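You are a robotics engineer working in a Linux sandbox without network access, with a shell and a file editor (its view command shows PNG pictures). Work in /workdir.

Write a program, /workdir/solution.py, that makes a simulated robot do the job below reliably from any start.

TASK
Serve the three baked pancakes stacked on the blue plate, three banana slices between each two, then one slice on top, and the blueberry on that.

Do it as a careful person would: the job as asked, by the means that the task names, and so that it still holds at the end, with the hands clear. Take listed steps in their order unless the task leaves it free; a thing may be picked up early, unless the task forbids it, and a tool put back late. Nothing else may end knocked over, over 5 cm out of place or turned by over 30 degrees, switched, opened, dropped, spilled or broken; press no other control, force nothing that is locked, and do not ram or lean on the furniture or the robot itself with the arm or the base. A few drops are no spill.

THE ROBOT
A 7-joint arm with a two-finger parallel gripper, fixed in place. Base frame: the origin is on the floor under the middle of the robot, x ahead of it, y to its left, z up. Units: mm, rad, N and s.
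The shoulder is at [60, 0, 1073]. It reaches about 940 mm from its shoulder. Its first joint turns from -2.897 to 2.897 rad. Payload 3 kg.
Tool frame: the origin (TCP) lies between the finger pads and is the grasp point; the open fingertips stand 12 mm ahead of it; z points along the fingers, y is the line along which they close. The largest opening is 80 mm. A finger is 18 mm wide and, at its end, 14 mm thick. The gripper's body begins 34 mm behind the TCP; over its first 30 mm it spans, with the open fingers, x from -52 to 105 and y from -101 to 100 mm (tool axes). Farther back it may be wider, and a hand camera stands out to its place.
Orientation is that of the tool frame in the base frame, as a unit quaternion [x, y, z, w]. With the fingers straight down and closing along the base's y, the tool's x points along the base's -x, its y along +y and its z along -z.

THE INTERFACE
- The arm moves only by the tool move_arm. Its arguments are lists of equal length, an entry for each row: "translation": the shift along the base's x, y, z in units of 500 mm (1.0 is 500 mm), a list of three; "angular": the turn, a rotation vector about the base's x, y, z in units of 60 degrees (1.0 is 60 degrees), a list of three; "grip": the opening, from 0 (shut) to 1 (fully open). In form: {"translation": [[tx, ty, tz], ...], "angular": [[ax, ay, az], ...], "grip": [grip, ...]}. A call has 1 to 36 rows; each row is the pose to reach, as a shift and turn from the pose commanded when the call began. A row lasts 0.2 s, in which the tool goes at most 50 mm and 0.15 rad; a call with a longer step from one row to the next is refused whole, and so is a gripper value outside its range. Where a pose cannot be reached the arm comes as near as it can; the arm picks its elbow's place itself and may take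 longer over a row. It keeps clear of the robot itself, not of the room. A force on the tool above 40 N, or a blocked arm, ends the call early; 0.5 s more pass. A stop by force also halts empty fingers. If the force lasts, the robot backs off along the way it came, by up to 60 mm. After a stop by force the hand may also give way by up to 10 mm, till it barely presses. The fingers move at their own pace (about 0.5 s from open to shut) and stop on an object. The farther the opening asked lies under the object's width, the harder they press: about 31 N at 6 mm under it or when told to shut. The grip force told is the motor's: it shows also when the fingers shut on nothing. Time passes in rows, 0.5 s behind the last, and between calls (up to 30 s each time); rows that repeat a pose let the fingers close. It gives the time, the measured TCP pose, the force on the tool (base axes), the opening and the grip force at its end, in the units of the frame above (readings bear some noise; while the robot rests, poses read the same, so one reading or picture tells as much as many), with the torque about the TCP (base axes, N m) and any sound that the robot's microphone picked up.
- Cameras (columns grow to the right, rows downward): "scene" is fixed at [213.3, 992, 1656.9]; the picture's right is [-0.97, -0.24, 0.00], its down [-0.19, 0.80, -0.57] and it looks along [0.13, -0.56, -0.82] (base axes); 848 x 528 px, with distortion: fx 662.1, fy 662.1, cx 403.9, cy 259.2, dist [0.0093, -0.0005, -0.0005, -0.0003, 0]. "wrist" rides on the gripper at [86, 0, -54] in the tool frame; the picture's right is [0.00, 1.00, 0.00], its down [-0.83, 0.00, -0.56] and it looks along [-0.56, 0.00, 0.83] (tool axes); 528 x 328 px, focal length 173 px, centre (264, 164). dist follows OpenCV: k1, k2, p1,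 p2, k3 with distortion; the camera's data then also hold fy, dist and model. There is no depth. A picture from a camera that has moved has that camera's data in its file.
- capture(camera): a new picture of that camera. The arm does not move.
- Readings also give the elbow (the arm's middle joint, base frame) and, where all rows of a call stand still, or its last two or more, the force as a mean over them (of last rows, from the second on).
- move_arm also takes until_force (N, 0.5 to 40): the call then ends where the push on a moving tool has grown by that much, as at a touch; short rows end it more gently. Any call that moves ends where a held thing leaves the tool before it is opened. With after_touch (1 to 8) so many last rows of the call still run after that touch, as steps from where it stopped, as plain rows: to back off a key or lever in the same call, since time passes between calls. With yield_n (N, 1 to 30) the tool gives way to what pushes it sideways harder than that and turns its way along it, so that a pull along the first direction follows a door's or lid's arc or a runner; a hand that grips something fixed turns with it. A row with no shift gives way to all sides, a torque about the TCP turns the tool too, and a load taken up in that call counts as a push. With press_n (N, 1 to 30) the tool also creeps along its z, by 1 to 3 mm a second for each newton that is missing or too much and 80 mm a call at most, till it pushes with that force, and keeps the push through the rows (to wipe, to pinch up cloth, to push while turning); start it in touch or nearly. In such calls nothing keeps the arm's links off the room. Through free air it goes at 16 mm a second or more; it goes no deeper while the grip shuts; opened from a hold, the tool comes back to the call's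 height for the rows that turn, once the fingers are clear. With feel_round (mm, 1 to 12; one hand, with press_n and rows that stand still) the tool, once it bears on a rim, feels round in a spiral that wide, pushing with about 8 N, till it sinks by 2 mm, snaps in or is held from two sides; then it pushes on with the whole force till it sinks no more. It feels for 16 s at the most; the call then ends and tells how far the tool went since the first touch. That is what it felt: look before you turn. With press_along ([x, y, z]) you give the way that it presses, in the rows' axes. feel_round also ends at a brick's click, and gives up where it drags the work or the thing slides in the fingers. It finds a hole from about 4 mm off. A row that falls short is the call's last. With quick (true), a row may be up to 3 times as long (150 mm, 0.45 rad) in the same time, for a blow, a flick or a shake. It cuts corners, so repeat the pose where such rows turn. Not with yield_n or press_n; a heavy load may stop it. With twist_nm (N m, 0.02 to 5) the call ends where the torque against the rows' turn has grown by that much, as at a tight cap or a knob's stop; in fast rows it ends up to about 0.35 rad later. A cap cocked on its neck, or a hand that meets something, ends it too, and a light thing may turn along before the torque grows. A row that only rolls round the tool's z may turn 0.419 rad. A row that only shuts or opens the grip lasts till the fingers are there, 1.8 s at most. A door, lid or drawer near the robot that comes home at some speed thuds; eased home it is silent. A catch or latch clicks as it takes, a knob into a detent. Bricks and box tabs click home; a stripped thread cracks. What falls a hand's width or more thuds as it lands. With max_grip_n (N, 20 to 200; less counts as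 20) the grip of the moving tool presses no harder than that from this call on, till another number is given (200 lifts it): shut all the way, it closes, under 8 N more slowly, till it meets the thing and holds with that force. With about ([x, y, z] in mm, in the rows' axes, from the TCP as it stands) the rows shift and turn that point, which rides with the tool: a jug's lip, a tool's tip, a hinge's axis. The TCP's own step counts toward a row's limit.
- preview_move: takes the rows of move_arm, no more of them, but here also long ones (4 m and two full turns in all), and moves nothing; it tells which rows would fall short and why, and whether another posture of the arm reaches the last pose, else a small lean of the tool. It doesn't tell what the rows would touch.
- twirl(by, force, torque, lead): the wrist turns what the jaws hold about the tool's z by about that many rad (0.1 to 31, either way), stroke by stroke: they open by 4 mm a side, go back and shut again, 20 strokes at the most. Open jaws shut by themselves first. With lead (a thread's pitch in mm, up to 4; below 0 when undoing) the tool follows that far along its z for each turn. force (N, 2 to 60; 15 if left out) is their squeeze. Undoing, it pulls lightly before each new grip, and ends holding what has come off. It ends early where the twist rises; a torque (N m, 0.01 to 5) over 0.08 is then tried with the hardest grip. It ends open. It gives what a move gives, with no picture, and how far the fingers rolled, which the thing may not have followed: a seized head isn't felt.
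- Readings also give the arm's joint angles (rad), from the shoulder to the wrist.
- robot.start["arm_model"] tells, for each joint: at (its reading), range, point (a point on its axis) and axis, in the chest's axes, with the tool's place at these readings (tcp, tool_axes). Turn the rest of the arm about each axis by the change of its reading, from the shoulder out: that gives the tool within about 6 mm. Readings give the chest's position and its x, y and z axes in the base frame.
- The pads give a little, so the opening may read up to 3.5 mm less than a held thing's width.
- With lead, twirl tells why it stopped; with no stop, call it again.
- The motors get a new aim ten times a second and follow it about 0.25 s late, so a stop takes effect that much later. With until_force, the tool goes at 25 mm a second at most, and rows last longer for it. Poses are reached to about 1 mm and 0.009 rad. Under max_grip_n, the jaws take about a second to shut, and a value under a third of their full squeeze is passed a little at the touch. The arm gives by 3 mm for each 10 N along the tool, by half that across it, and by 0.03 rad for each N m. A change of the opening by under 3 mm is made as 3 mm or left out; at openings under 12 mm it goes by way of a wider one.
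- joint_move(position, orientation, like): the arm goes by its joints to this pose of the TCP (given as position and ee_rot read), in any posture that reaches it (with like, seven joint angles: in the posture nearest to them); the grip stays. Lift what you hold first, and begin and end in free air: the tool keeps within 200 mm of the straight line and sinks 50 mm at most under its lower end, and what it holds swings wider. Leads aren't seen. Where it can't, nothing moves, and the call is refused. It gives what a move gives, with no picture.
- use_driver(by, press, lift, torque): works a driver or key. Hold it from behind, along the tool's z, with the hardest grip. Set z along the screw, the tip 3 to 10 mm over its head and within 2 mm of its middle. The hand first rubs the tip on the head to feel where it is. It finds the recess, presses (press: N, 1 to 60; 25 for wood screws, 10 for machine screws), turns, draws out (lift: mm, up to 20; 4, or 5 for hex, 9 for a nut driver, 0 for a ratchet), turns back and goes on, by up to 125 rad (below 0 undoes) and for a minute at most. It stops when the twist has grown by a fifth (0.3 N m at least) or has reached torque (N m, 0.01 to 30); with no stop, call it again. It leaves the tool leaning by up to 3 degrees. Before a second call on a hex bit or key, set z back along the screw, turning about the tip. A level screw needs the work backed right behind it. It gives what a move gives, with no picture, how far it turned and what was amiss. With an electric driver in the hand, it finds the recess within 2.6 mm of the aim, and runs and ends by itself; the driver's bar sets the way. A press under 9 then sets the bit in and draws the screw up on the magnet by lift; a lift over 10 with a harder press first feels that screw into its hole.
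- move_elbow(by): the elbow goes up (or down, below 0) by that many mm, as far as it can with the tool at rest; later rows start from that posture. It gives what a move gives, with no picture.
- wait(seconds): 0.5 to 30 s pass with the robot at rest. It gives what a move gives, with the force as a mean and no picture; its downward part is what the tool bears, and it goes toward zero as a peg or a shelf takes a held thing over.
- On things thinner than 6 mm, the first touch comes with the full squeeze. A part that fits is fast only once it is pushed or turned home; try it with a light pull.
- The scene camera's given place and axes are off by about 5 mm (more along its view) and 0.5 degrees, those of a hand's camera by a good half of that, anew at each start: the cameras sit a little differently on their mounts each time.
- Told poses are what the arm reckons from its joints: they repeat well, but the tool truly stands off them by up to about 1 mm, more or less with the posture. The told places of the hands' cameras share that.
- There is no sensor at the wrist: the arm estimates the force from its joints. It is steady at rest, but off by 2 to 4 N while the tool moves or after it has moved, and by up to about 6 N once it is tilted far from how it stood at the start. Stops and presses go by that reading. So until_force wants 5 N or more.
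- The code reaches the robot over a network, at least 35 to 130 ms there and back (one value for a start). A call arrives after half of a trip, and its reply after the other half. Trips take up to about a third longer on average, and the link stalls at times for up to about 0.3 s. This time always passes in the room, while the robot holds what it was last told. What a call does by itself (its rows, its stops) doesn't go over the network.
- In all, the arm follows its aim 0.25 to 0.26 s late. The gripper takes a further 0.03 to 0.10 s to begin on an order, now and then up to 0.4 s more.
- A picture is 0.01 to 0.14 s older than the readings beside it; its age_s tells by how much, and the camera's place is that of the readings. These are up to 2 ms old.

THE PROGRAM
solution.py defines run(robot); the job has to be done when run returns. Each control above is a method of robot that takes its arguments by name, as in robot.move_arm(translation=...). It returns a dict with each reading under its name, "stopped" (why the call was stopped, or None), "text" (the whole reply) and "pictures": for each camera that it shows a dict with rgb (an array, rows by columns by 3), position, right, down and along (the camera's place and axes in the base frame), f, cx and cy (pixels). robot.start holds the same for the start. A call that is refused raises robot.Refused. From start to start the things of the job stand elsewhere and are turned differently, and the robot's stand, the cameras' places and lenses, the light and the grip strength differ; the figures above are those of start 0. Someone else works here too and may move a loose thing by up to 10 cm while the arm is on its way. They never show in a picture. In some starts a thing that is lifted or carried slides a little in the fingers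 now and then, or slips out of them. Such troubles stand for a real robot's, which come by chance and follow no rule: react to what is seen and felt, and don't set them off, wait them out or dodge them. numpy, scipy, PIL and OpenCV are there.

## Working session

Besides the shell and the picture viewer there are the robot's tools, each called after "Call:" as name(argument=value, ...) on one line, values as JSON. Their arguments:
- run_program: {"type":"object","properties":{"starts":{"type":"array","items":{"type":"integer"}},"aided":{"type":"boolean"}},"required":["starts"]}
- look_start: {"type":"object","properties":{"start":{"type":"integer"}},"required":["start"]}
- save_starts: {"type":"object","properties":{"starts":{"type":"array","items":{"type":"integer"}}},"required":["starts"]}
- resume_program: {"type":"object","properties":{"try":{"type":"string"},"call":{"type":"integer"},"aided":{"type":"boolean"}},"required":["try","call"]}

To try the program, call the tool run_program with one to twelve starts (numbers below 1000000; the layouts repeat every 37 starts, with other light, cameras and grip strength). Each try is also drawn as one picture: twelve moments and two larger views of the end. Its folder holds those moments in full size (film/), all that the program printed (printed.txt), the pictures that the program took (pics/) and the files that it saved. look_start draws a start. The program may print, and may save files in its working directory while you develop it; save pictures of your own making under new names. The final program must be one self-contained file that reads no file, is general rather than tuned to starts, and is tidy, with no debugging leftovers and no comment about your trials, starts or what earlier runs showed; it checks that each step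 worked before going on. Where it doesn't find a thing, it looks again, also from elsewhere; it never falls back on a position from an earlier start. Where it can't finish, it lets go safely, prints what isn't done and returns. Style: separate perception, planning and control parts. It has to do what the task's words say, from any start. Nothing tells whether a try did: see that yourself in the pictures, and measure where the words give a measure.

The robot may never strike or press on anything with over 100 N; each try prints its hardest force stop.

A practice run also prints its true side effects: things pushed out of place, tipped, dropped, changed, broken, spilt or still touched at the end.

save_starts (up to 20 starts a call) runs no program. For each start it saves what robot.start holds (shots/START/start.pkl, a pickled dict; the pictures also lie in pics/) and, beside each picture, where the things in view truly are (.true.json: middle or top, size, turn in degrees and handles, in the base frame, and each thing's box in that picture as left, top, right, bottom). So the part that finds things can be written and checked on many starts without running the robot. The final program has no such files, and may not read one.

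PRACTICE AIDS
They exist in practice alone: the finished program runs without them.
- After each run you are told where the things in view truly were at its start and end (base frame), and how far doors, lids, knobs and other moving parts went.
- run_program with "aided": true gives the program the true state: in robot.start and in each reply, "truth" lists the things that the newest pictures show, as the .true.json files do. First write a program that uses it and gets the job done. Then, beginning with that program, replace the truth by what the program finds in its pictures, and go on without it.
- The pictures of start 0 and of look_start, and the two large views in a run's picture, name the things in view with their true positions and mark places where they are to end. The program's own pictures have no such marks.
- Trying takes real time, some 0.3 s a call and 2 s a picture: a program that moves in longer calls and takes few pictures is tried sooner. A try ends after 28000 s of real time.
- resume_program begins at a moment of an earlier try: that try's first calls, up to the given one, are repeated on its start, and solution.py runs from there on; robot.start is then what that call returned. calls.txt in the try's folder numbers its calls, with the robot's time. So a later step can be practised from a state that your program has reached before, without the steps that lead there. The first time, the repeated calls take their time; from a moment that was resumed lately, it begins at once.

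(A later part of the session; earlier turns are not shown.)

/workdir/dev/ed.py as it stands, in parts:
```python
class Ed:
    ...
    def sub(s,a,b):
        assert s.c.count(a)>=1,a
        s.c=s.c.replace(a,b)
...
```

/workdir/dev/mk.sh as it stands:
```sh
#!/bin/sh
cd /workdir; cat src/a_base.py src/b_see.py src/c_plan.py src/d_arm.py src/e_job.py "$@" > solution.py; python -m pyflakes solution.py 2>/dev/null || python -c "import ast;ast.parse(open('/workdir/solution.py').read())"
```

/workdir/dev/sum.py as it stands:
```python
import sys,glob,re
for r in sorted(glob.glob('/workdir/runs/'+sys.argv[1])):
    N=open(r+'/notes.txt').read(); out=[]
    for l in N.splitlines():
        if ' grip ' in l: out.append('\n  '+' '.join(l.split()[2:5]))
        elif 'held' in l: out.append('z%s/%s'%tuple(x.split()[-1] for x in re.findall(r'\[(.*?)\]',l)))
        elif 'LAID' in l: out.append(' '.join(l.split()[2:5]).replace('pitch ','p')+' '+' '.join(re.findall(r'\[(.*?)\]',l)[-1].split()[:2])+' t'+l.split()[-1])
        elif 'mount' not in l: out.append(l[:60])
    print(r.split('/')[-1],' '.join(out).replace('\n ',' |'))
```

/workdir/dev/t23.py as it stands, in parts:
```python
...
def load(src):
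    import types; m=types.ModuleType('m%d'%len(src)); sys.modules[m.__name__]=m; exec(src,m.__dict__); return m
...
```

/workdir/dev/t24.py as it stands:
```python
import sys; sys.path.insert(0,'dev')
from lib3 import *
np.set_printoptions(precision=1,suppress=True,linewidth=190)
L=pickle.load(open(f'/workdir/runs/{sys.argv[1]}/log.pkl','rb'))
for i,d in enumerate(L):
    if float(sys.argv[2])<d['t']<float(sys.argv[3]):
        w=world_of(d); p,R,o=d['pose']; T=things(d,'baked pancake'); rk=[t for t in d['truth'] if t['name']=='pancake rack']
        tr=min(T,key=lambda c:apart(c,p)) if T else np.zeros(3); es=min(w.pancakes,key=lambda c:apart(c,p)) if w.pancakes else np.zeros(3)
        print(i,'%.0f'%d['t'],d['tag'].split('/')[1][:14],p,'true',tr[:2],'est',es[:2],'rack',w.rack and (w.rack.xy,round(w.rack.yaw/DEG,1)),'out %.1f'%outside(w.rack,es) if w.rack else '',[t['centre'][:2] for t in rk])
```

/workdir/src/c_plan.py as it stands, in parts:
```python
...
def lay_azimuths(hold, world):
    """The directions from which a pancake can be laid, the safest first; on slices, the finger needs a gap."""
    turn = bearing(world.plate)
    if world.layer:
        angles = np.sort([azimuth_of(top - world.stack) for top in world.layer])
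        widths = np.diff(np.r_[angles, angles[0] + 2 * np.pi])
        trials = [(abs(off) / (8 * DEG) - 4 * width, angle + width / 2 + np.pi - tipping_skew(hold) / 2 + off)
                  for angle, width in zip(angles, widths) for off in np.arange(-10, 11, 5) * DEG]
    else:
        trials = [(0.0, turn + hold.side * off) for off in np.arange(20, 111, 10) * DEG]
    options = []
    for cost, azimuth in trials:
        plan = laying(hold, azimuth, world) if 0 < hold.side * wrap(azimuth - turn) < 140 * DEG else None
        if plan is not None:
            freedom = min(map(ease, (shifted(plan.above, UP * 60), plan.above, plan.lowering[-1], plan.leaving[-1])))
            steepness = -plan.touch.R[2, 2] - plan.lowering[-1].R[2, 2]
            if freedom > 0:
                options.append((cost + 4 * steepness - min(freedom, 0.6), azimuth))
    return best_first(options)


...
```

Call:
run_program(starts=[18588,18702,14990,22224,22262,22300,22325,22365,22399,22439,22468,22506], aided=true)

```text
start 18588: the program ran to its end; ended at 370 s after 300 calls; force stops 0; side effects: none; picture: runs/052_start18588/film.png
truly, at the start (base frame, mm): baked pancake middle [57.0, 759.0, 821.0], turned -40.0 degrees; baked pancake middle [140.0, 690.0, 821.0], turned 30.0 degrees; baked pancake middle [225.0, 780.0, 821.0], turned 100.0 degrees; banana slice middle [571.0, 479.0, 779.0], turned -79.0 degrees; banana slice middle [583.0, 415.0, 779.0], turned -48.0 degrees; banana slice middle [596.0, 350.0, 779.0], turned -17.0 degrees; banana slice middle [639.0, 493.0, 779.0], turned 14.0 degrees; banana slice middle [652.0, 428.0, 779.0], turned 45.0 degrees; banana slice middle [665.0, 363.0, 779.0], turned 76.0 degrees; banana slice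 middle [725.0, 409.0, 779.0], turned 107.0 degrees; blueberry middle [712.0, 476.0, 778.0], turned -79.0 degrees; blue plate middle [384.0, 605.0, 770.0], turned -66.0 degrees
truly, at the end (base frame, mm): baked pancake middle [393.0, 604.0, 826.0], turned -101.0 degrees; baked pancake middle [391.0, 605.0, 799.0], turned -27.0 degrees; baked pancake middle [386.0, 605.0, 772.0], turned 116.0 degrees; banana slice middle [419.0, 593.0, 786.0], turned -63.0 degrees; banana slice middle [422.0, 592.0, 813.0], turned 68.0 degrees; banana slice middle [394.0, 602.0, 840.0], turned 137.0 degrees; blueberry middle [394.0, 602.0, 854.0], turned -69.0 degrees; blue plate middle [384.0, 605.0, 770.0], turned -66.0 degrees; pancake rack middle [146.0, 781.0, 787.0], turned -40.0 degrees; fruit board middle [652.0, 428.0, 766.0], turned -79.0 degrees
Done: three pancakes, three slices between each two, and a slice and the berry on top.

start 18702: the program ran to its end; ended at 361 s after 280 calls; force stops 0; side effects: none; picture: runs/052_start18702/film.png
truly, at the start (base frame, mm): baked pancake middle [200.0, 670.0, 821.0], turned -18.0 degrees; baked pancake middle [302.0, 636.0, 821.0], turned 52.0 degrees; baked pancake middle [349.0, 751.0, 821.0], turned 122.0 degrees; banana slice middle [656.0, 311.0, 779.0], turned -41.0 degrees; banana slice middle [706.0, 268.0, 779.0], turned -10.0 degrees; banana slice middle [756.0, 225.0, 779.0], turned 21.0 degrees; banana slice middle [701.0, 364.0, 779.0], turned 52.0 degrees; banana slice middle [751.0, 321.0, 779.0], turned 83.0 degrees; banana slice middle [801.0, 278.0, 779.0], turned 114.0 degrees; banana slice middle [821.0, 351.0, 779.0], turned 145.0 degrees; blueberry middle [769.0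, 395.0, 778.0], turned -41.0 degrees; blue plate middle [529.0, 538.0, 770.0], turned -42.0 degrees
truly, at the end (base frame, mm): baked pancake middle [530.0, 533.0, 799.0], turned -98.0 degrees; baked pancake middle [531.0, 533.0, 826.0], turned 76.0 degrees; baked pancake middle [530.0, 533.0, 772.0], turned 118.0 degrees; banana slice middle [531.0, 532.0, 840.0], turned 53.0 degrees; banana slice middle [558.0, 515.0, 786.0], turned 69.0 degrees; banana slice middle [503.0, 516.0, 786.0], turned 108.0 degrees; banana slice middle [522.0, 502.0, 813.0], turned 108.0 degrees; blueberry middle [531.0, 532.0, 854.0], turned -21.0 degrees; blue plate middle [529.0, 538.0, 770.0], turned -42.0 degrees; pancake rack middle [274.0, 723.0, 787.0], turned -18.0 degrees; fruit board middle [751.0, 321.0, 766.0], turned -41.0 degrees
Done: three pancakes, three slices between each two, and a slice and the berry on top.

start 14990: the program ran to its end; ended at 381 s after 281 calls; force stops 0; side effects: none; picture: runs/052_start14990/film.png
truly, at the start (base frame, mm): baked pancake middle [69.0, 670.0, 821.0], turned -31.0 degrees; baked pancake middle [161.0, 614.0, 821.0], turned 39.0 degrees; baked pancake middle [232.0, 716.0, 821.0], turned 109.0 degrees; banana slice middle [558.0, 414.0, 779.0], turned -64.0 degrees; banana slice middle [587.0, 354.0, 779.0], turned -33.0 degrees; banana slice middle [616.0, 295.0, 779.0], turned -2.0 degrees; banana slice middle [621.0, 444.0, 779.0], turned 29.0 degrees; banana slice middle [650.0, 385.0, 779.0], turned 60.0 degrees; banana slice middle [679.0, 326.0, 779.0], turned 91.0 degrees; banana slice middle [725.0, 386.0, 779.0], turned 122.0 degrees; blueberry middle [695.0, 447.0, 778.0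], turned -64.0 degrees; blue plate middle [329.0, 527.0, 770.0], turned -145.0 degrees; fruit board middle [650.0, 385.0, 766.0], turned -64.0 degrees
truly, at the end (base frame, mm): baked pancake middle [326.0, 529.0, 826.0], turned -107.0 degrees; baked pancake middle [328.0, 527.0, 772.0], turned -2.0 degrees; baked pancake middle [326.0, 530.0, 799.0], turned 106.0 degrees; banana slice middle [353.0, 545.0, 786.0], turned -5.0 degrees; banana slice middle [326.0, 561.0, 813.0], turned 34.0 degrees; banana slice middle [326.0, 528.0, 840.0], turned 156.0 degrees; blueberry middle [326.0, 528.0, 854.0], turned -35.0 degrees; blue plate middle [329.0, 527.0, 770.0], turned -145.0 degrees; pancake rack middle [153.0, 705.0, 787.0], turned -31.0 degrees
Done: three pancakes, three slices between each two, and a slice and the berry on top.

start 22224: the program ran to its end; ended at 367 s after 295 calls; force stops 0; side effects: none; picture: runs/052_start22224/film.png
truly, at the start (base frame, mm): baked pancake middle [147.0, 827.0, 821.0], turned -45.0 degrees; baked pancake middle [223.0, 751.0, 821.0], turned 25.0 degrees; baked pancake middle [316.0, 834.0, 821.0], turned 95.0 degrees; banana slice middle [504.0, 397.0, 779.0], turned -53.0 degrees; banana slice middle [544.0, 345.0, 779.0], turned -22.0 degrees; banana slice middle [584.0, 292.0, 779.0], turned 9.0 degrees; banana slice middle [559.0, 439.0, 779.0], turned 40.0 degrees; banana slice middle [599.0, 387.0, 779.0], turned 71.0 degrees; banana slice middle [639.0, 334.0, 779.0], turned 102.0 degrees; banana slice middle [674.0, 402.0, 779.0], turned 133.0 degrees; blueberry middle [632.0, 456.0, 778.0], turned -53.0 degrees; blue plate middle [421.0, 687.0, 770.0], turned -36.0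 degrees; pancake rack middle [237.0, 842.0, 787.0], turned -45.0 degrees
truly, at the end (base frame, mm): baked pancake middle [419.0, 689.0, 826.0], turned -98.0 degrees; baked pancake middle [420.0, 689.0, 799.0], turned -1.0 degrees; baked pancake middle [419.0, 687.0, 772.0], turned 106.0 degrees; banana slice middle [453.0, 684.0, 813.0], turned 92.0 degrees; banana slice middle [420.0, 691.0, 840.0], turned 43.0 degrees; banana slice middle [452.0, 695.0, 786.0], turned 121.0 degrees; blueberry middle [421.0, 693.0, 854.0], turned -29.0 degrees; blue plate middle [421.0, 687.0, 770.0], turned -36.0 degrees; pancake rack middle [237.0, 842.0, 787.0], turned -45.0 degrees; fruit board middle [599.0, 387.0, 766.0], turned -53.0 degrees
At 97 s: the slice is not in the jaws. Looking again.
Done: three pancakes, three slices between each two, and a slice and the berry on top.

start 22262: the program ran to its end; ended at 335 s after 276 calls; force stops 0; side effects: none; picture: runs/052_start22262/film.png
truly, at the start (base frame, mm): baked pancake middle [235.0, 687.0, 821.0], turned -38.0 degrees; baked pancake middle [320.0, 620.0, 821.0], turned 32.0 degrees; baked pancake middle [403.0, 712.0, 821.0], turned 102.0 degrees; banana slice middle [567.0, 338.0, 779.0], turned -49.0 degrees; banana slice middle [610.0, 288.0, 779.0], turned -18.0 degrees; banana slice middle [653.0, 238.0, 779.0], turned 13.0 degrees; banana slice middle [620.0, 383.0, 779.0], turned 44.0 degrees; banana slice middle [663.0, 333.0, 779.0], turned 75.0 degrees; banana slice middle [706.0, 283.0, 779.0], turned 106.0 degrees; banana slice middle [736.0, 353.0, 779.0], turned 137.0 degrees; blueberry middle [692.0, 404.0, 778.0], turned -49.0 degrees; blue plate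 middle [487.0, 539.0, 770.0], turned -39.0 degrees; pancake rack middle [323.0, 711.0, 787.0], turned -38.0 degrees; fruit board middle [663.0, 333.0, 766.0], turned -49.0 degrees
truly, at the end (base frame, mm): baked pancake middle [484.0, 541.0, 826.0], turned -104.0 degrees; baked pancake middle [484.0, 542.0, 799.0], turned 20.0 degrees; baked pancake middle [485.0, 540.0, 772.0], turned 121.0 degrees; banana slice middle [514.0, 527.0, 813.0], turned 4.0 degrees; banana slice middle [486.0, 542.0, 840.0], turned 40.0 degrees; banana slice middle [517.0, 546.0, 786.0], turned 59.0 degrees; banana slice middle [477.0, 509.0, 786.0], turned 97.0 degrees; banana slice middle [459.0, 524.0, 813.0], turned 134.0 degrees; blueberry middle [487.0, 543.0, 854.0], turned -30.0 degrees; blue plate middle [487.0, 539.0, 770.0], turned -39.0 degrees; pancake rack middle [323.0, 711.0, 787.0], turned -38.0 degrees; fruit board middle [663.0, 333.0, 766.0], turned -49.0 degrees
Done: three pancakes, three slices between each two, and a slice and the berry on top.

start 22300: the program ran to its end; ended at 356 s after 275 calls; force stops 0; side effects: none; picture: runs/052_start22300/film.png
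truly, at the start (base frame, mm): baked pancake middle [80.0, 754.0, 821.0], turned -16.0 degrees; baked pancake middle [183.0, 724.0, 821.0], turned 54.0 degrees; baked pancake middle [226.0, 841.0, 821.0], turned 124.0 degrees; banana slice middle [430.0, 425.0, 779.0], turned -57.0 degrees; banana slice middle [466.0, 370.0, 779.0], turned -26.0 degrees; banana slice middle [501.0, 314.0, 779.0], turned 5.0 degrees; banana slice middle [489.0, 463.0, 779.0], turned 36.0 degrees; banana slice middle [524.0, 408.0, 779.0], turned 67.0 degrees; banana slice middle [560.0, 352.0, 779.0], turned 98.0 degrees; banana slice middle [599.0, 417.0, 779.0], turned 129.0 degrees; blueberry middle [563.0, 474.0, 778.0], turned -57.0 degrees; blue plate middle [426.0, 676.0, 770.0], turned -47.0 degrees; fruit board middle [524.0, 408.0, 766.0], turned -57.0 degrees
truly, at the end (base frame, mm): baked pancake middle [426.0, 672.0, 799.0], turned -73.0 degrees; baked pancake middle [428.0, 673.0, 826.0], turned -4.0 degrees; baked pancake middle [424.0, 673.0, 772.0], turned 125.0 degrees; banana slice middle [457.0, 661.0, 813.0], turned 95.0 degrees; banana slice middle [428.0, 672.0, 840.0], turned 136.0 degrees; banana slice middle [458.0, 667.0, 786.0], turned 47.0 degrees; blueberry middle [428.0, 671.0, 854.0], turned -39.0 degrees; blue plate middle [426.0, 676.0, 770.0], turned -47.0 degrees; fruit board middle [524.0, 408.0, 766.0], turned -57.0 degrees; pancake rack middle [152.0, 810.0, 787.0], turned -16.0 degrees
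Done: three pancakes, three slices between each two, and a slice and the berry on top.

start 22325: the program ran to its end; ended at 368 s after 276 calls; force stops 0; side effects: none; picture: runs/052_start22325/film.png
truly, at the start (base frame, mm): baked pancake middle [57.0, 759.0, 821.0], turned -40.0 degrees; baked pancake middle [140.0, 690.0, 821.0], turned 30.0 degrees; baked pancake middle [225.0, 780.0, 821.0], turned 100.0 degrees; banana slice middle [571.0, 479.0, 779.0], turned -79.0 degrees; banana slice middle [583.0, 415.0, 779.0], turned -48.0 degrees; banana slice middle [596.0, 350.0, 779.0], turned -17.0 degrees; banana slice middle [639.0, 493.0, 779.0], turned 14.0 degrees; banana slice middle [652.0, 428.0, 779.0], turned 45.0 degrees; banana slice middle [665.0, 363.0, 779.0], turned 76.0 degrees; banana slice middle [725.0, 409.0, 779.0], turned 107.0 degrees; blueberry middle [712.0, 476.0, 778.0], turned -79.0 degrees; blue plate middle [384.0, 605.0, 770.0], turned -66.0 degrees
truly, at the end (base frame, mm): baked pancake middle [381.0, 605.0, 826.0], turned -108.0 degrees; baked pancake middle [384.0, 605.0, 799.0], turned -27.0 degrees; baked pancake middle [384.0, 605.0, 772.0], turned 107.0 degrees; banana slice middle [380.0, 637.0, 786.0], turned -23.0 degrees; banana slice middle [380.0, 637.0, 813.0], turned 14.0 degrees; banana slice middle [380.0, 605.0, 840.0], turned 138.0 degrees; blueberry middle [381.0, 604.0, 854.0], turned -68.0 degrees; blue plate middle [384.0, 605.0, 770.0], turned -66.0 degrees; pancake rack middle [146.0, 781.0, 787.0], turned -40.0 degrees; fruit board middle [652.0, 428.0, 766.0], turned -79.0 degrees
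Done: three pancakes, three slices between each two, and a slice and the berry on top.

start 22365: the program ran to its end; ended at 365 s after 281 calls; force stops 0; side effects: none; picture: runs/052_start22365/film.png
truly, at the start (base frame, mm): baked pancake middle [200.0, 670.0, 821.0], turned -18.0 degrees; baked pancake middle [302.0, 636.0, 821.0], turned 52.0 degrees; baked pancake middle [349.0, 751.0, 821.0], turned 122.0 degrees; banana slice middle [655.0, 311.0, 779.0], turned -41.0 degrees; banana slice middle [705.0, 268.0, 779.0], turned -10.0 degrees; banana slice middle [755.0, 225.0, 779.0], turned 21.0 degrees; banana slice middle [701.0, 364.0, 779.0], turned 52.0 degrees; banana slice middle [751.0, 321.0, 779.0], turned 83.0 degrees; banana slice middle [801.0, 278.0, 779.0], turned 114.0 degrees; banana slice middle [820.0, 351.0, 779.0], turned 145.0 degrees; blueberry middle [769.0, 395.0, 778.0], turned -41.0 degrees; blue plate middle [529.0, 538.0, 770.0], turned -42.0 degrees
truly, at the end (base frame, mm): baked pancake middle [528.0, 534.0, 826.0], turned -106.0 degrees; baked pancake middle [529.0, 535.0, 799.0], turned 28.0 degrees; baked pancake middle [528.0, 535.0, 772.0], turned 111.0 degrees; banana slice middle [553.0, 514.0, 813.0], turned 14.0 degrees; banana slice middle [528.0, 535.0, 840.0], turned 52.0 degrees; banana slice middle [556.0, 519.0, 786.0], turned 69.0 degrees; blueberry middle [528.0, 534.0, 854.0], turned -20.0 degrees; blue plate middle [529.0, 538.0, 770.0], turned -42.0 degrees; pancake rack middle [274.0, 723.0, 787.0], turned -18.0 degrees; fruit board middle [751.0, 321.0, 766.0], turned -41.0 degrees
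Done: three pancakes, three slices between each two, and a slice and the berry on top.

start 22399: the program ran to its end; ended at 357 s after 278 calls; force stops 0; side effects: none; picture: runs/052_start22399/film.png
truly, at the start (base frame, mm): baked pancake middle [57.0, 759.0, 821.0], turned -40.0 degrees; baked pancake middle [140.0, 690.0, 821.0], turned 30.0 degrees; baked pancake middle [225.0, 780.0, 821.0], turned 100.0 degrees; banana slice middle [571.0, 479.0, 779.0], turned -79.0 degrees; banana slice middle [583.0, 415.0, 779.0], turned -48.0 degrees; banana slice middle [596.0, 350.0, 779.0], turned -17.0 degrees; banana slice middle [639.0, 493.0, 779.0], turned 14.0 degrees; banana slice middle [652.0, 428.0, 779.0], turned 45.0 degrees; banana slice middle [665.0, 363.0, 779.0], turned 76.0 degrees; banana slice middle [725.0, 409.0, 779.0], turned 107.0 degrees; blueberry middle [712.0, 476.0, 778.0], turned -79.0 degrees; blue plate middle [384.0, 605.0, 770.0], turned -66.0 degrees
truly, at the end (base frame, mm): baked pancake middle [381.0, 602.0, 826.0], turned -117.0 degrees; baked pancake middle [380.0, 604.0, 799.0], turned -27.0 degrees; baked pancake middle [382.0, 605.0, 772.0], turned 97.0 degrees; banana slice middle [378.0, 637.0, 786.0], turned -22.0 degrees; banana slice middle [382.0, 636.0, 813.0], turned 13.0 degrees; banana slice middle [381.0, 601.0, 840.0], turned 138.0 degrees; blueberry middle [381.0, 600.0, 854.0], turned -68.0 degrees; blue plate middle [384.0, 605.0, 770.0], turned -66.0 degrees; pancake rack middle [146.0, 781.0, 787.0], turned -40.0 degrees; fruit board middle [652.0, 428.0, 766.0], turned -79.0 degrees
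Done: three pancakes, three slices between each two, and a slice and the berry on top.

start 22439: the program ran to its end; ended at 366 s after 284 calls; force stops 0; side effects: none; picture: runs/052_start22439/film.png
truly, at the start (base frame, mm): baked pancake middle [200.0, 670.0, 821.0], turned -18.0 degrees; baked pancake middle [302.0, 636.0, 821.0], turned 52.0 degrees; baked pancake middle [349.0, 751.0, 821.0], turned 122.0 degrees; banana slice middle [655.0, 311.0, 779.0], turned -41.0 degrees; banana slice middle [705.0, 268.0, 779.0], turned -10.0 degrees; banana slice middle [755.0, 225.0, 779.0], turned 21.0 degrees; banana slice middle [701.0, 364.0, 779.0], turned 52.0 degrees; banana slice middle [751.0, 321.0, 779.0], turned 83.0 degrees; banana slice middle [801.0, 278.0, 779.0], turned 114.0 degrees; banana slice middle [820.0, 351.0, 779.0], turned 145.0 degrees; blueberry middle [769.0, 395.0, 778.0], turned -41.0 degrees; blue plate middle [529.0, 538.0, 770.0], turned -42.0 degrees; pancake rack middle [274.0, 723.0, 787.0], turned -18.0 degrees
truly, at the end (base frame, mm): baked pancake middle [532.0, 534.0, 826.0], turned -96.0 degrees; baked pancake middle [531.0, 536.0, 799.0], turned 45.0 degrees; baked pancake middle [529.0, 535.0, 772.0], turned 108.0 degrees; banana slice middle [532.0, 567.0, 786.0], turned -18.0 degrees; banana slice middle [533.0, 533.0, 840.0], turned 52.0 degrees; banana slice middle [534.0, 567.0, 813.0], turned 125.0 degrees; blueberry middle [533.0, 533.0, 854.0], turned -21.0 degrees; blue plate middle [529.0, 538.0, 770.0], turned -42.0 degrees; pancake rack middle [274.0, 723.0, 787.0], turned -18.0 degrees; fruit board middle [751.0, 321.0, 766.0], turned -41.0 degrees
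Done: three pancakes, three slices between each two, and a slice and the berry on top.

start 22468: the program ran to its end; ended at 376 s after 283 calls; force stops 0; side effects: none; picture: runs/052_start22468/film.png
truly, at the start (base frame, mm): baked pancake middle [219.0, 835.0, 821.0], turned -50.0 degrees; baked pancake middle [288.0, 752.0, 821.0], turned 20.0 degrees; baked pancake middle [388.0, 826.0, 821.0], turned 90.0 degrees; banana slice middle [500.0, 428.0, 779.0], turned -65.0 degrees; banana slice middle [528.0, 368.0, 779.0], turned -34.0 degrees; banana slice middle [555.0, 308.0, 779.0], turned -3.0 degrees; banana slice middle [564.0, 457.0, 779.0], turned 28.0 degrees; banana slice middle [592.0, 397.0, 779.0], turned 59.0 degrees; banana slice middle [619.0, 337.0, 779.0], turned 90.0 degrees; banana slice middle [667.0, 395.0, 779.0], turned 121.0 degrees; blueberry middle [639.0, 457.0, 778.0], turned -65.0 degrees; blue plate middle [406.0, 582.0, 770.0], turned -47.0 degrees; fruit board middle [592.0, 397.0, 766.0], turned -65.0 degrees
truly, at the end (base frame, mm): baked pancake middle [409.0, 580.0, 826.0], turned -110.0 degrees; baked pancake middle [408.0, 580.0, 799.0], turned -32.0 degrees; baked pancake middle [407.0, 580.0, 772.0], turned 137.0 degrees; banana slice middle [437.0, 568.0, 786.0], turned -52.0 degrees; banana slice middle [438.0, 568.0, 813.0], turned 78.0 degrees; banana slice middle [408.0, 580.0, 840.0], turned 117.0 degrees; blueberry middle [408.0, 580.0, 854.0], turned -44.0 degrees; blue plate middle [406.0, 582.0, 770.0], turned -47.0 degrees; fruit board middle [592.0, 397.0, 766.0], turned -65.0 degrees; pancake rack middle [310.0, 841.0, 787.0], turned -50.0 degrees
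Done: three pancakes, three slices between each two, and a slice and the berry on top.

start 22506: the program ran to its end; ended at 358 s after 280 calls; force stops 0; side effects: none; picture: runs/052_start22506/film.png
truly, at the start (base frame, mm): baked pancake middle [61.0, 829.0, 821.0], turned -38.0 degrees; baked pancake middle [146.0, 763.0, 821.0], turned 32.0 degrees; baked pancake middle [228.0, 857.0, 821.0], turned 102.0 degrees; banana slice middle [511.0, 493.0, 779.0], turned -72.0 degrees; banana slice middle [532.0, 430.0, 779.0], turned -41.0 degrees; banana slice middle [552.0, 367.0, 779.0], turned -10.0 degrees; banana slice middle [578.0, 514.0, 779.0], turned 21.0 degrees; banana slice middle [598.0, 452.0, 779.0], turned 52.0 degrees; banana slice middle [619.0, 389.0, 779.0], turned 83.0 degrees; banana slice middle [673.0, 441.0, 779.0], turned 114.0 degrees; blueberry middle [652.0, 506.0, 778.0], turned -72.0 degrees; blue plate middle [416.0, 710.0, 770.0], turned -24.0 degrees
truly, at the end (base frame, mm): baked pancake middle [419.0, 704.0, 826.0], turned -98.0 degrees; baked pancake middle [417.0, 706.0, 799.0], turned -17.0 degrees; baked pancake middle [415.0, 708.0, 772.0], turned 100.0 degrees; banana slice middle [407.0, 735.0, 813.0], turned 78.0 degrees; banana slice middle [407.0, 738.0, 786.0], turned 56.0 degrees; banana slice middle [451.0, 701.0, 813.0], turned 73.0 degrees; banana slice middle [420.0, 703.0, 840.0], turned 112.0 degrees; blueberry middle [421.0, 703.0, 854.0], turned -45.0 degrees; blue plate middle [416.0, 710.0, 770.0], turned -24.0 degrees; pancake rack middle [149.0, 855.0, 787.0], turned -38.0 degrees; fruit board middle [598.0, 452.0, 766.0], turned -72.0 degrees
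Done: three pancakes, three slices between each two, and a slice and the berry on top.
```

```bash
cd /workdir && rm -rf dev/src_052 && cp -r src dev/src_052; python dev/t24.py 052_start18588 52 85 | cut -c1-150; python - <<'E'
import pickle,numpy as np
np.set_printoptions(precision=1,suppress=True,linewidth=170)
L=pickle.load(open('/workdir/runs/052_start22224/log.pkl','rb'))
p0=None
for i,d in enumerate(L):
    if 90<d['t']<118:
        p,R,w=d['pose']; b=[t for t in d['truth'] if t['name']=='banana slice']; t=min(b,key=lambda t:np.linalg.norm(np.array(t['centre'])-p))
        print(i,d['t'],d['tag'][:30],p,w,t['centre'],t.get('tilt'),R.T@(np.array(t['centre'])-p))
E
cat runs/052_start22224/closes.txt; echo; grep -n " 9[3-9]\.[0-9] s" runs/052_start22224/calls.txt; python dev/sum.py '052*' | cut -c1-200
```

```text
13 54 follow_pancake [269.7 747.5 898.7] true [225. 780.] est [228.8 780.8] rack (array([148.8, 783.1]), np.float64(139.8)) out -25.4 [[146.0, 781.0]]
14 55 reach_under [268.4 743.6 838.4] true [225. 780.] est [227.2 776.6] rack (array([147.2, 779. ]), np.float64(139.8)) out -25.4 [[146.0, 781.0]]
15 57 follow_pancake [235.1 765.4 839.1] true [225. 780.] est [227.2 776.6] rack (array([147.2, 779. ]), np.float64(139.8)) out -25.4 [[146.0, 781.0]]
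16 60 follow_pancake [246.7 757.5 838.5] true [225. 780.] est [226.1 775.7] rack (array([147.2, 779. ]), np.float64(139.8)) out -25.6 [[146.0, 781.0]]
17 65 follow_pancake [244.7 758.  838.8] true [230. 776.] est [226.2 775.3] rack (array([147.2, 779. ]), np.float64(139.8)) out -25.3 [[146.0, 781.0]]
18 68 follow_pancake [242.6 759.1 838.7] true [236. 772.] est [231.1 772.2] rack (array([147.2, 779. ]), np.float64(139.8)) out -19.6 [[146.0, 781.0]]
19 75 _take2 [244.6 763.1 861.9] true [224. 780.] est [235.9 767.9] rack (array([147.2, 779. ]), np.float64(139.8)) out -13.2 [[146.0, 781.0]]
20 78 _take2 [244.4 762.3 896.3] true [223. 780.] est [142.1 690.8] rack (array([147.2, 779. ]), np.float64(139.8)) out -26.3 [[146.0, 781.0]]
21 81 bring_over_sta [396.4 599.3 906.7] true [377. 610.] est [142.1 690.8] rack (array([147.2, 779. ]), np.float64(139.8)) out -26.3 [[146.0, 781.0]]
22 83 bring_over_sta [396.6 598.7 846.4] true [377. 609.] est [142.1 690.8] rack (array([147.2, 779. ]), np.float64(139.8)) out -26.3 [[146.0, 781.0]]
20 90.9 expect/grip_fruit/move_fruit/s [558.9 440.  847.6] 41.9 [559.0, 439.0, 779.0] 0 [-9.3  1.2 68. ]
21 91.9 expect/grip_fruit/move_fruit/s [558.9 439.9 809.5] 41.9 [559.0, 439.0, 779.0] 0 [-3.9  1.  30.2]
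22 93.1 expect/grip_fruit/move_fruit/s [559.1 440.2 788.1] 41.9 [559.0, 439.0, 779.0] 0 [-1.1  1.2  9. ]
23 96.6 carry/move_fruit/serve_slice/w [558.6 440.  813. ] 31.3 [560.0, 440.0, 779.0] 0 [-3.4 -0.3 33.9]
24 100.7 look_down/look_for_fruit/work/ [486.  480.6 902.5] 80.0 [560.0, 440.0, 779.0] 0 [ 11.9   0.2 149.1]
25 104.4 look_down/look_at_plate/look_a [371.8 694.  868.3] 80.0 [560.0, 440.0, 779.0] 0 [146.5 226.9 187. ]
26 107.7 expect/grip_fruit/move_fruit/s [559.4 441.1 847.6] 40.9 [560.0, 440.0, 779.0] 0 [-8.1  0.3 68.1]
27 108.7 expect/grip_fruit/move_fruit/s [559.6 441.2 810.5] 40.9 [560.0, 440.0, 779.0] 0 [-3.1  0.4 31.4]
28 110.0 expect/grip_fruit/move_fruit/s [559.6 441.3 787.9] 40.9 [560.0, 440.0, 779.0] 0 [0.1 0.4 9. ]
29 112.8 carry/move_fruit/serve_slice/w [559.  440.7 812.8] 30.1 [560.0, 440.0, 804.0] 0 [-0.1 -0.5  8.9]
30 116.8 carry/move_fruit/serve_slice/w [449.9 694.7 819. ] 30.1 [451.0, 695.0, 810.0] 0 [-0.1  0.1  9.1]
13.6/0.5 31.3/0.1 30.1/0.7 29.8/1.1 30.1/1.1 12.7/0.5 30.1/0.4 30.7/0.9 30.7/0.4 13.3/0.9 30.7/0.9 16.7/3.6
70:70 93.1 s move_arm
71:71 93.1 s capture
72:72 94.8 s move_arm
73:73 96.6 s move_arm
74:74 96.6 s capture
75:75 97.8 s move_arm
76:76 97.9 s preview_move
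77:77 99.8 s move_arm
052_start14990  | p21 D-46 a34/9 z30.5/31.3 D-70 p47 -0.5 0.8 t0  | p41 D81 a34/0 z30.3/32.6 D89 p36 3.1 -2.9 t0  | p21 D-41 a34/3 z32.3/32.1 D-90 p33 0.4 0.5 t0
052_start18588  | p41 D71 a34/0 z30.2/32. D100 p46 0.1 -0.5 t0  | p21 D-46 a34/6 z28.3/30.1 D-80 p36 2. 0.8 t0  | p21 D-46 a34/0 z29.2/30. D-78 p33 0.3 -0.2 t0
052_start18702  | p27 D71 a34/9 z31.2/31.6 D90 p47 -3.1 3.4 t0  | p31 D-31 a34/6 z29./29.6 D-80 p36 -1.2 -1.2 t0  | p21 D45 a35/-12 z30./31.8 D91 p33 0.1 0.2 t0
052_start22224  | p39 D46 a34/3 z32.1/32.3 D70 p46 1.2 2. t0  | p21 D-41 a34/0 z29.1/30.2 D-52 p37 1.3 0.4 t0  | p21 D-40 a34/0 z30.8/29. D-71 p33 -0.6 -1. t0
052_start22262  | p41 D71 a34/0 z30.4/31.8 D100 p46 2.4 -0.7 t0  | p21 D-45 a34/9 z29./28.9 D-41 p37 -0.4 2.2 t0  | p21 D-41 a34/6 z29.6/28.9 D-81 p33 -0. -0.9 t0
052_start22300  | p41 D51 a34/9 z32.8/31.9 D70 p46 -0.4 3.3 t0  | p21 D-40 a34/9 z31.1/30.7 D-71 p35 1. -1.6 t0  | p21 D-40 a34/9 z30.5/31.8 D-79 p33 1. 0.9 t0
052_start22325  | p41 D71 a34/0 z28.1/29.5 D90 p48 -0.4 -0.6 t0  | p21 D-46 a34/9 z29.4/30.5 D-80 p37 0.3 -0.3 t0  | p21 D-41 a34/0 z29.9/29.7 D-80 p33 -2.9 -1. t0
052_start22365  | p27 D71 a34/6 z30.5/31. D80 p46 -0.9 1.6 t0  | p21 D45 a38/-9 z32./33.7 D43 p35 0.5 -0.3 t0  | p29 D-31 a34/6 z31.1/31.5 D-89 p33 -0.7 -1. t0
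052_start22399  | p41 D71 a34/0 z32.3/33.2 D80 p46 2.4 0.3 t0  | p21 D-46 a34/6 z29.4/29.6 D-80 p36 -1.5 -1. t0  | p21 D-41 a34/0 z30.2/29.1 D-89 p33 1. -0.8 t0
052_start22439  | p27 D71 a34/9 z32.1/32.6 D80 p46 -1.8 2.8 t0  | p31 D30 a34/-6 z29.8/31. D43 p36 1. 0.6 t0  | p27 D-31 a34/3 z30./30.4 D-79 p33 1. -1.5 t0
052_start22468  | p41 D36 a34/6 z31.1/31. D90 p47 -0.5 1.8 t0  | p21 D-40 a34/6 z27.8/29. D-79 p37 -0.3 -0.3 t0  | p21 D-40 a34/0 z29.5/29.7 D-81 p33 -0.7 -0.2 t0
052_start22506  | p41 D46 a34/3 z33.1/33.9 D60 p45 0.5 2.5 t0  | p21 D-41 a34/0 z28.3/30.6 D-70 p36 0.8 -1.5 t0  | p21 D-35 a34/0 z30.7/31.1 D-69 p33 0.9 -1.4 t0
```

```bash
cd /workdir && sh dev/mk.sh && python -m pyflakes solution.py; wc -l solution.py; grep -n -i -E "truth|pickle|open\(|debug|start [0-9]|trial|run [0-9]|TODO" solution.py; awk 'length>120' solution.py | wc -l; tail -62 solution.py; python - <<'E'
import pickle,glob,numpy as np
C=np.array([pickle.load(open(f,'rb'))['chest position'] for f in glob.glob('/workdir/shots/*/start.pkl')]); print(len(C),C.min(0),C.max(0))
E
cp solution.py dev/solution_final1.py; md5sum solution.py
```

```text
1682 solution.py
901:        trials = [(abs(off) / (8 * DEG) - 4 * width, angle + width / 2 + np.pi - tipping_skew(hold) / 2 + off)
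904:        trials = [(0.0, turn + hold.side * off) for off in np.arange(20, 111, 10) * DEG]
906:    for cost, azimuth in trials:
0
    def next_step(self):
        """What is to be done next; None when all is done."""
        if self.served and self.way_to_centre() is not None:
            return self.centre_pancake
        if self.served and self.free_seats()[0]:
            return self.serve_slice
        if self.served < PANCAKES:
            return self.serve_pancake
        return None if self.crowned else self.serve_berry

    def free_hand(self, way):
        """Puts back what the hand holds and takes the hand this way, clear of things."""
        back_out, self.back_out = self.back_out, None
        try:
            if back_out:
                back_out()
            self.arm.move(shifted(self.arm.pose, way), step=20, releasing=True)
        except (Trouble, self.arm.robot.Refused) as trouble:
            print(f"While backing out: {trouble}.")

    def work(self):
        """Whether the stack is complete at the end."""
        surveyed = False
        for _ in range(MOST_ROUNDS):
            try:
                if not surveyed:
                    self.survey()
                    surveyed = True
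                if self.lost_at is not None:
                    place, self.lost_at = self.lost_at, None
                    self.look_for_fruit(place)
                self.look_at_stack()
                step = self.next_step()
                if step is None:
                    return True
                step()
                self.setbacks = 0
            except (Trouble, self.arm.robot.Refused) as trouble:
                self.setbacks += 1
                print(f"At {self.arm.reading['time_s']:.0f} s: {trouble}. Looking again.")
                self.free_hand(UP * 45)
                if self.setbacks == MOST_SETBACKS:
                    break
        return False

    def withdraw(self):
        """Takes the hand up and toward the robot, well away from the stack."""
        self.free_hand(80 * (UP - heading(bearing(self.arm.pose.p))))

    def left_to_do(self):
        slices = len(SLICE_TURNS) * (PANCAKES - max(self.served, 1)) + 1 - len(self.world.layer)
        return f"{PANCAKES - self.served} pancake(s), {max(slices, 0)} banana slice(s) and the blueberry"


def run(robot):
    server = Server(robot)
    done = server.work()
    server.withdraw()
    if done:
        print("Done: three pancakes, three slices between each two, and a slice and the berry on top.")
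    else:
        print(f"Not done. Still to go on the stack: {server.left_to_do()}.")
27 [-2.0000e-01 -2.0000e-01  1.0728e+03] [2.0000e-01 2.0000e-01 1.0733e+03]
7279b8f2641cf6f3a8d74dfd9b5f3a34  solution.py
python3.13: No module named pyflakes
```

```bash
cd /workdir && sed -i 's/\btrials\b/approaches/' src/c_plan.py && python - <<'E'
import sys; sys.path.insert(0,'dev')
from ed import Ed
with Ed('c_plan.py') as e:
    e.sub('''\n                  for angle, width in zip(angles, widths)''','''\n                      for angle, width in zip(angles, widths)''')
E
sh dev/mk.sh && sed -n 895,908p solution.py && awk 'length>120' solution.py | wc -l && cp solution.py dev/solution_final1.py && md5sum solution.py
```

```text
def lay_azimuths(hold, world):
    """The directions from which a pancake can be laid, the safest first; on slices, the finger needs a gap."""
    turn = bearing(world.plate)
    if world.layer:
        angles = np.sort([azimuth_of(top - world.stack) for top in world.layer])
        widths = np.diff(np.r_[angles, angles[0] + 2 * np.pi])
        approaches = [(abs(off) / (8 * DEG) - 4 * width, angle + width / 2 + np.pi - tipping_skew(hold) / 2 + off)
                      for angle, width in zip(angles, widths) for off in np.arange(-10, 11, 5) * DEG]
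    else:
        approaches = [(0.0, turn + hold.side * off) for off in np.arange(20, 111, 10) * DEG]
    options = []
    for cost, azimuth in approaches:
        plan = laying(hold, azimuth, world) if 0 < hold.side * wrap(azimuth - turn) < 140 * DEG else None
        if plan is not None:
0
155aa2165c60ea04f027ad60fd6b3495  solution.py
```

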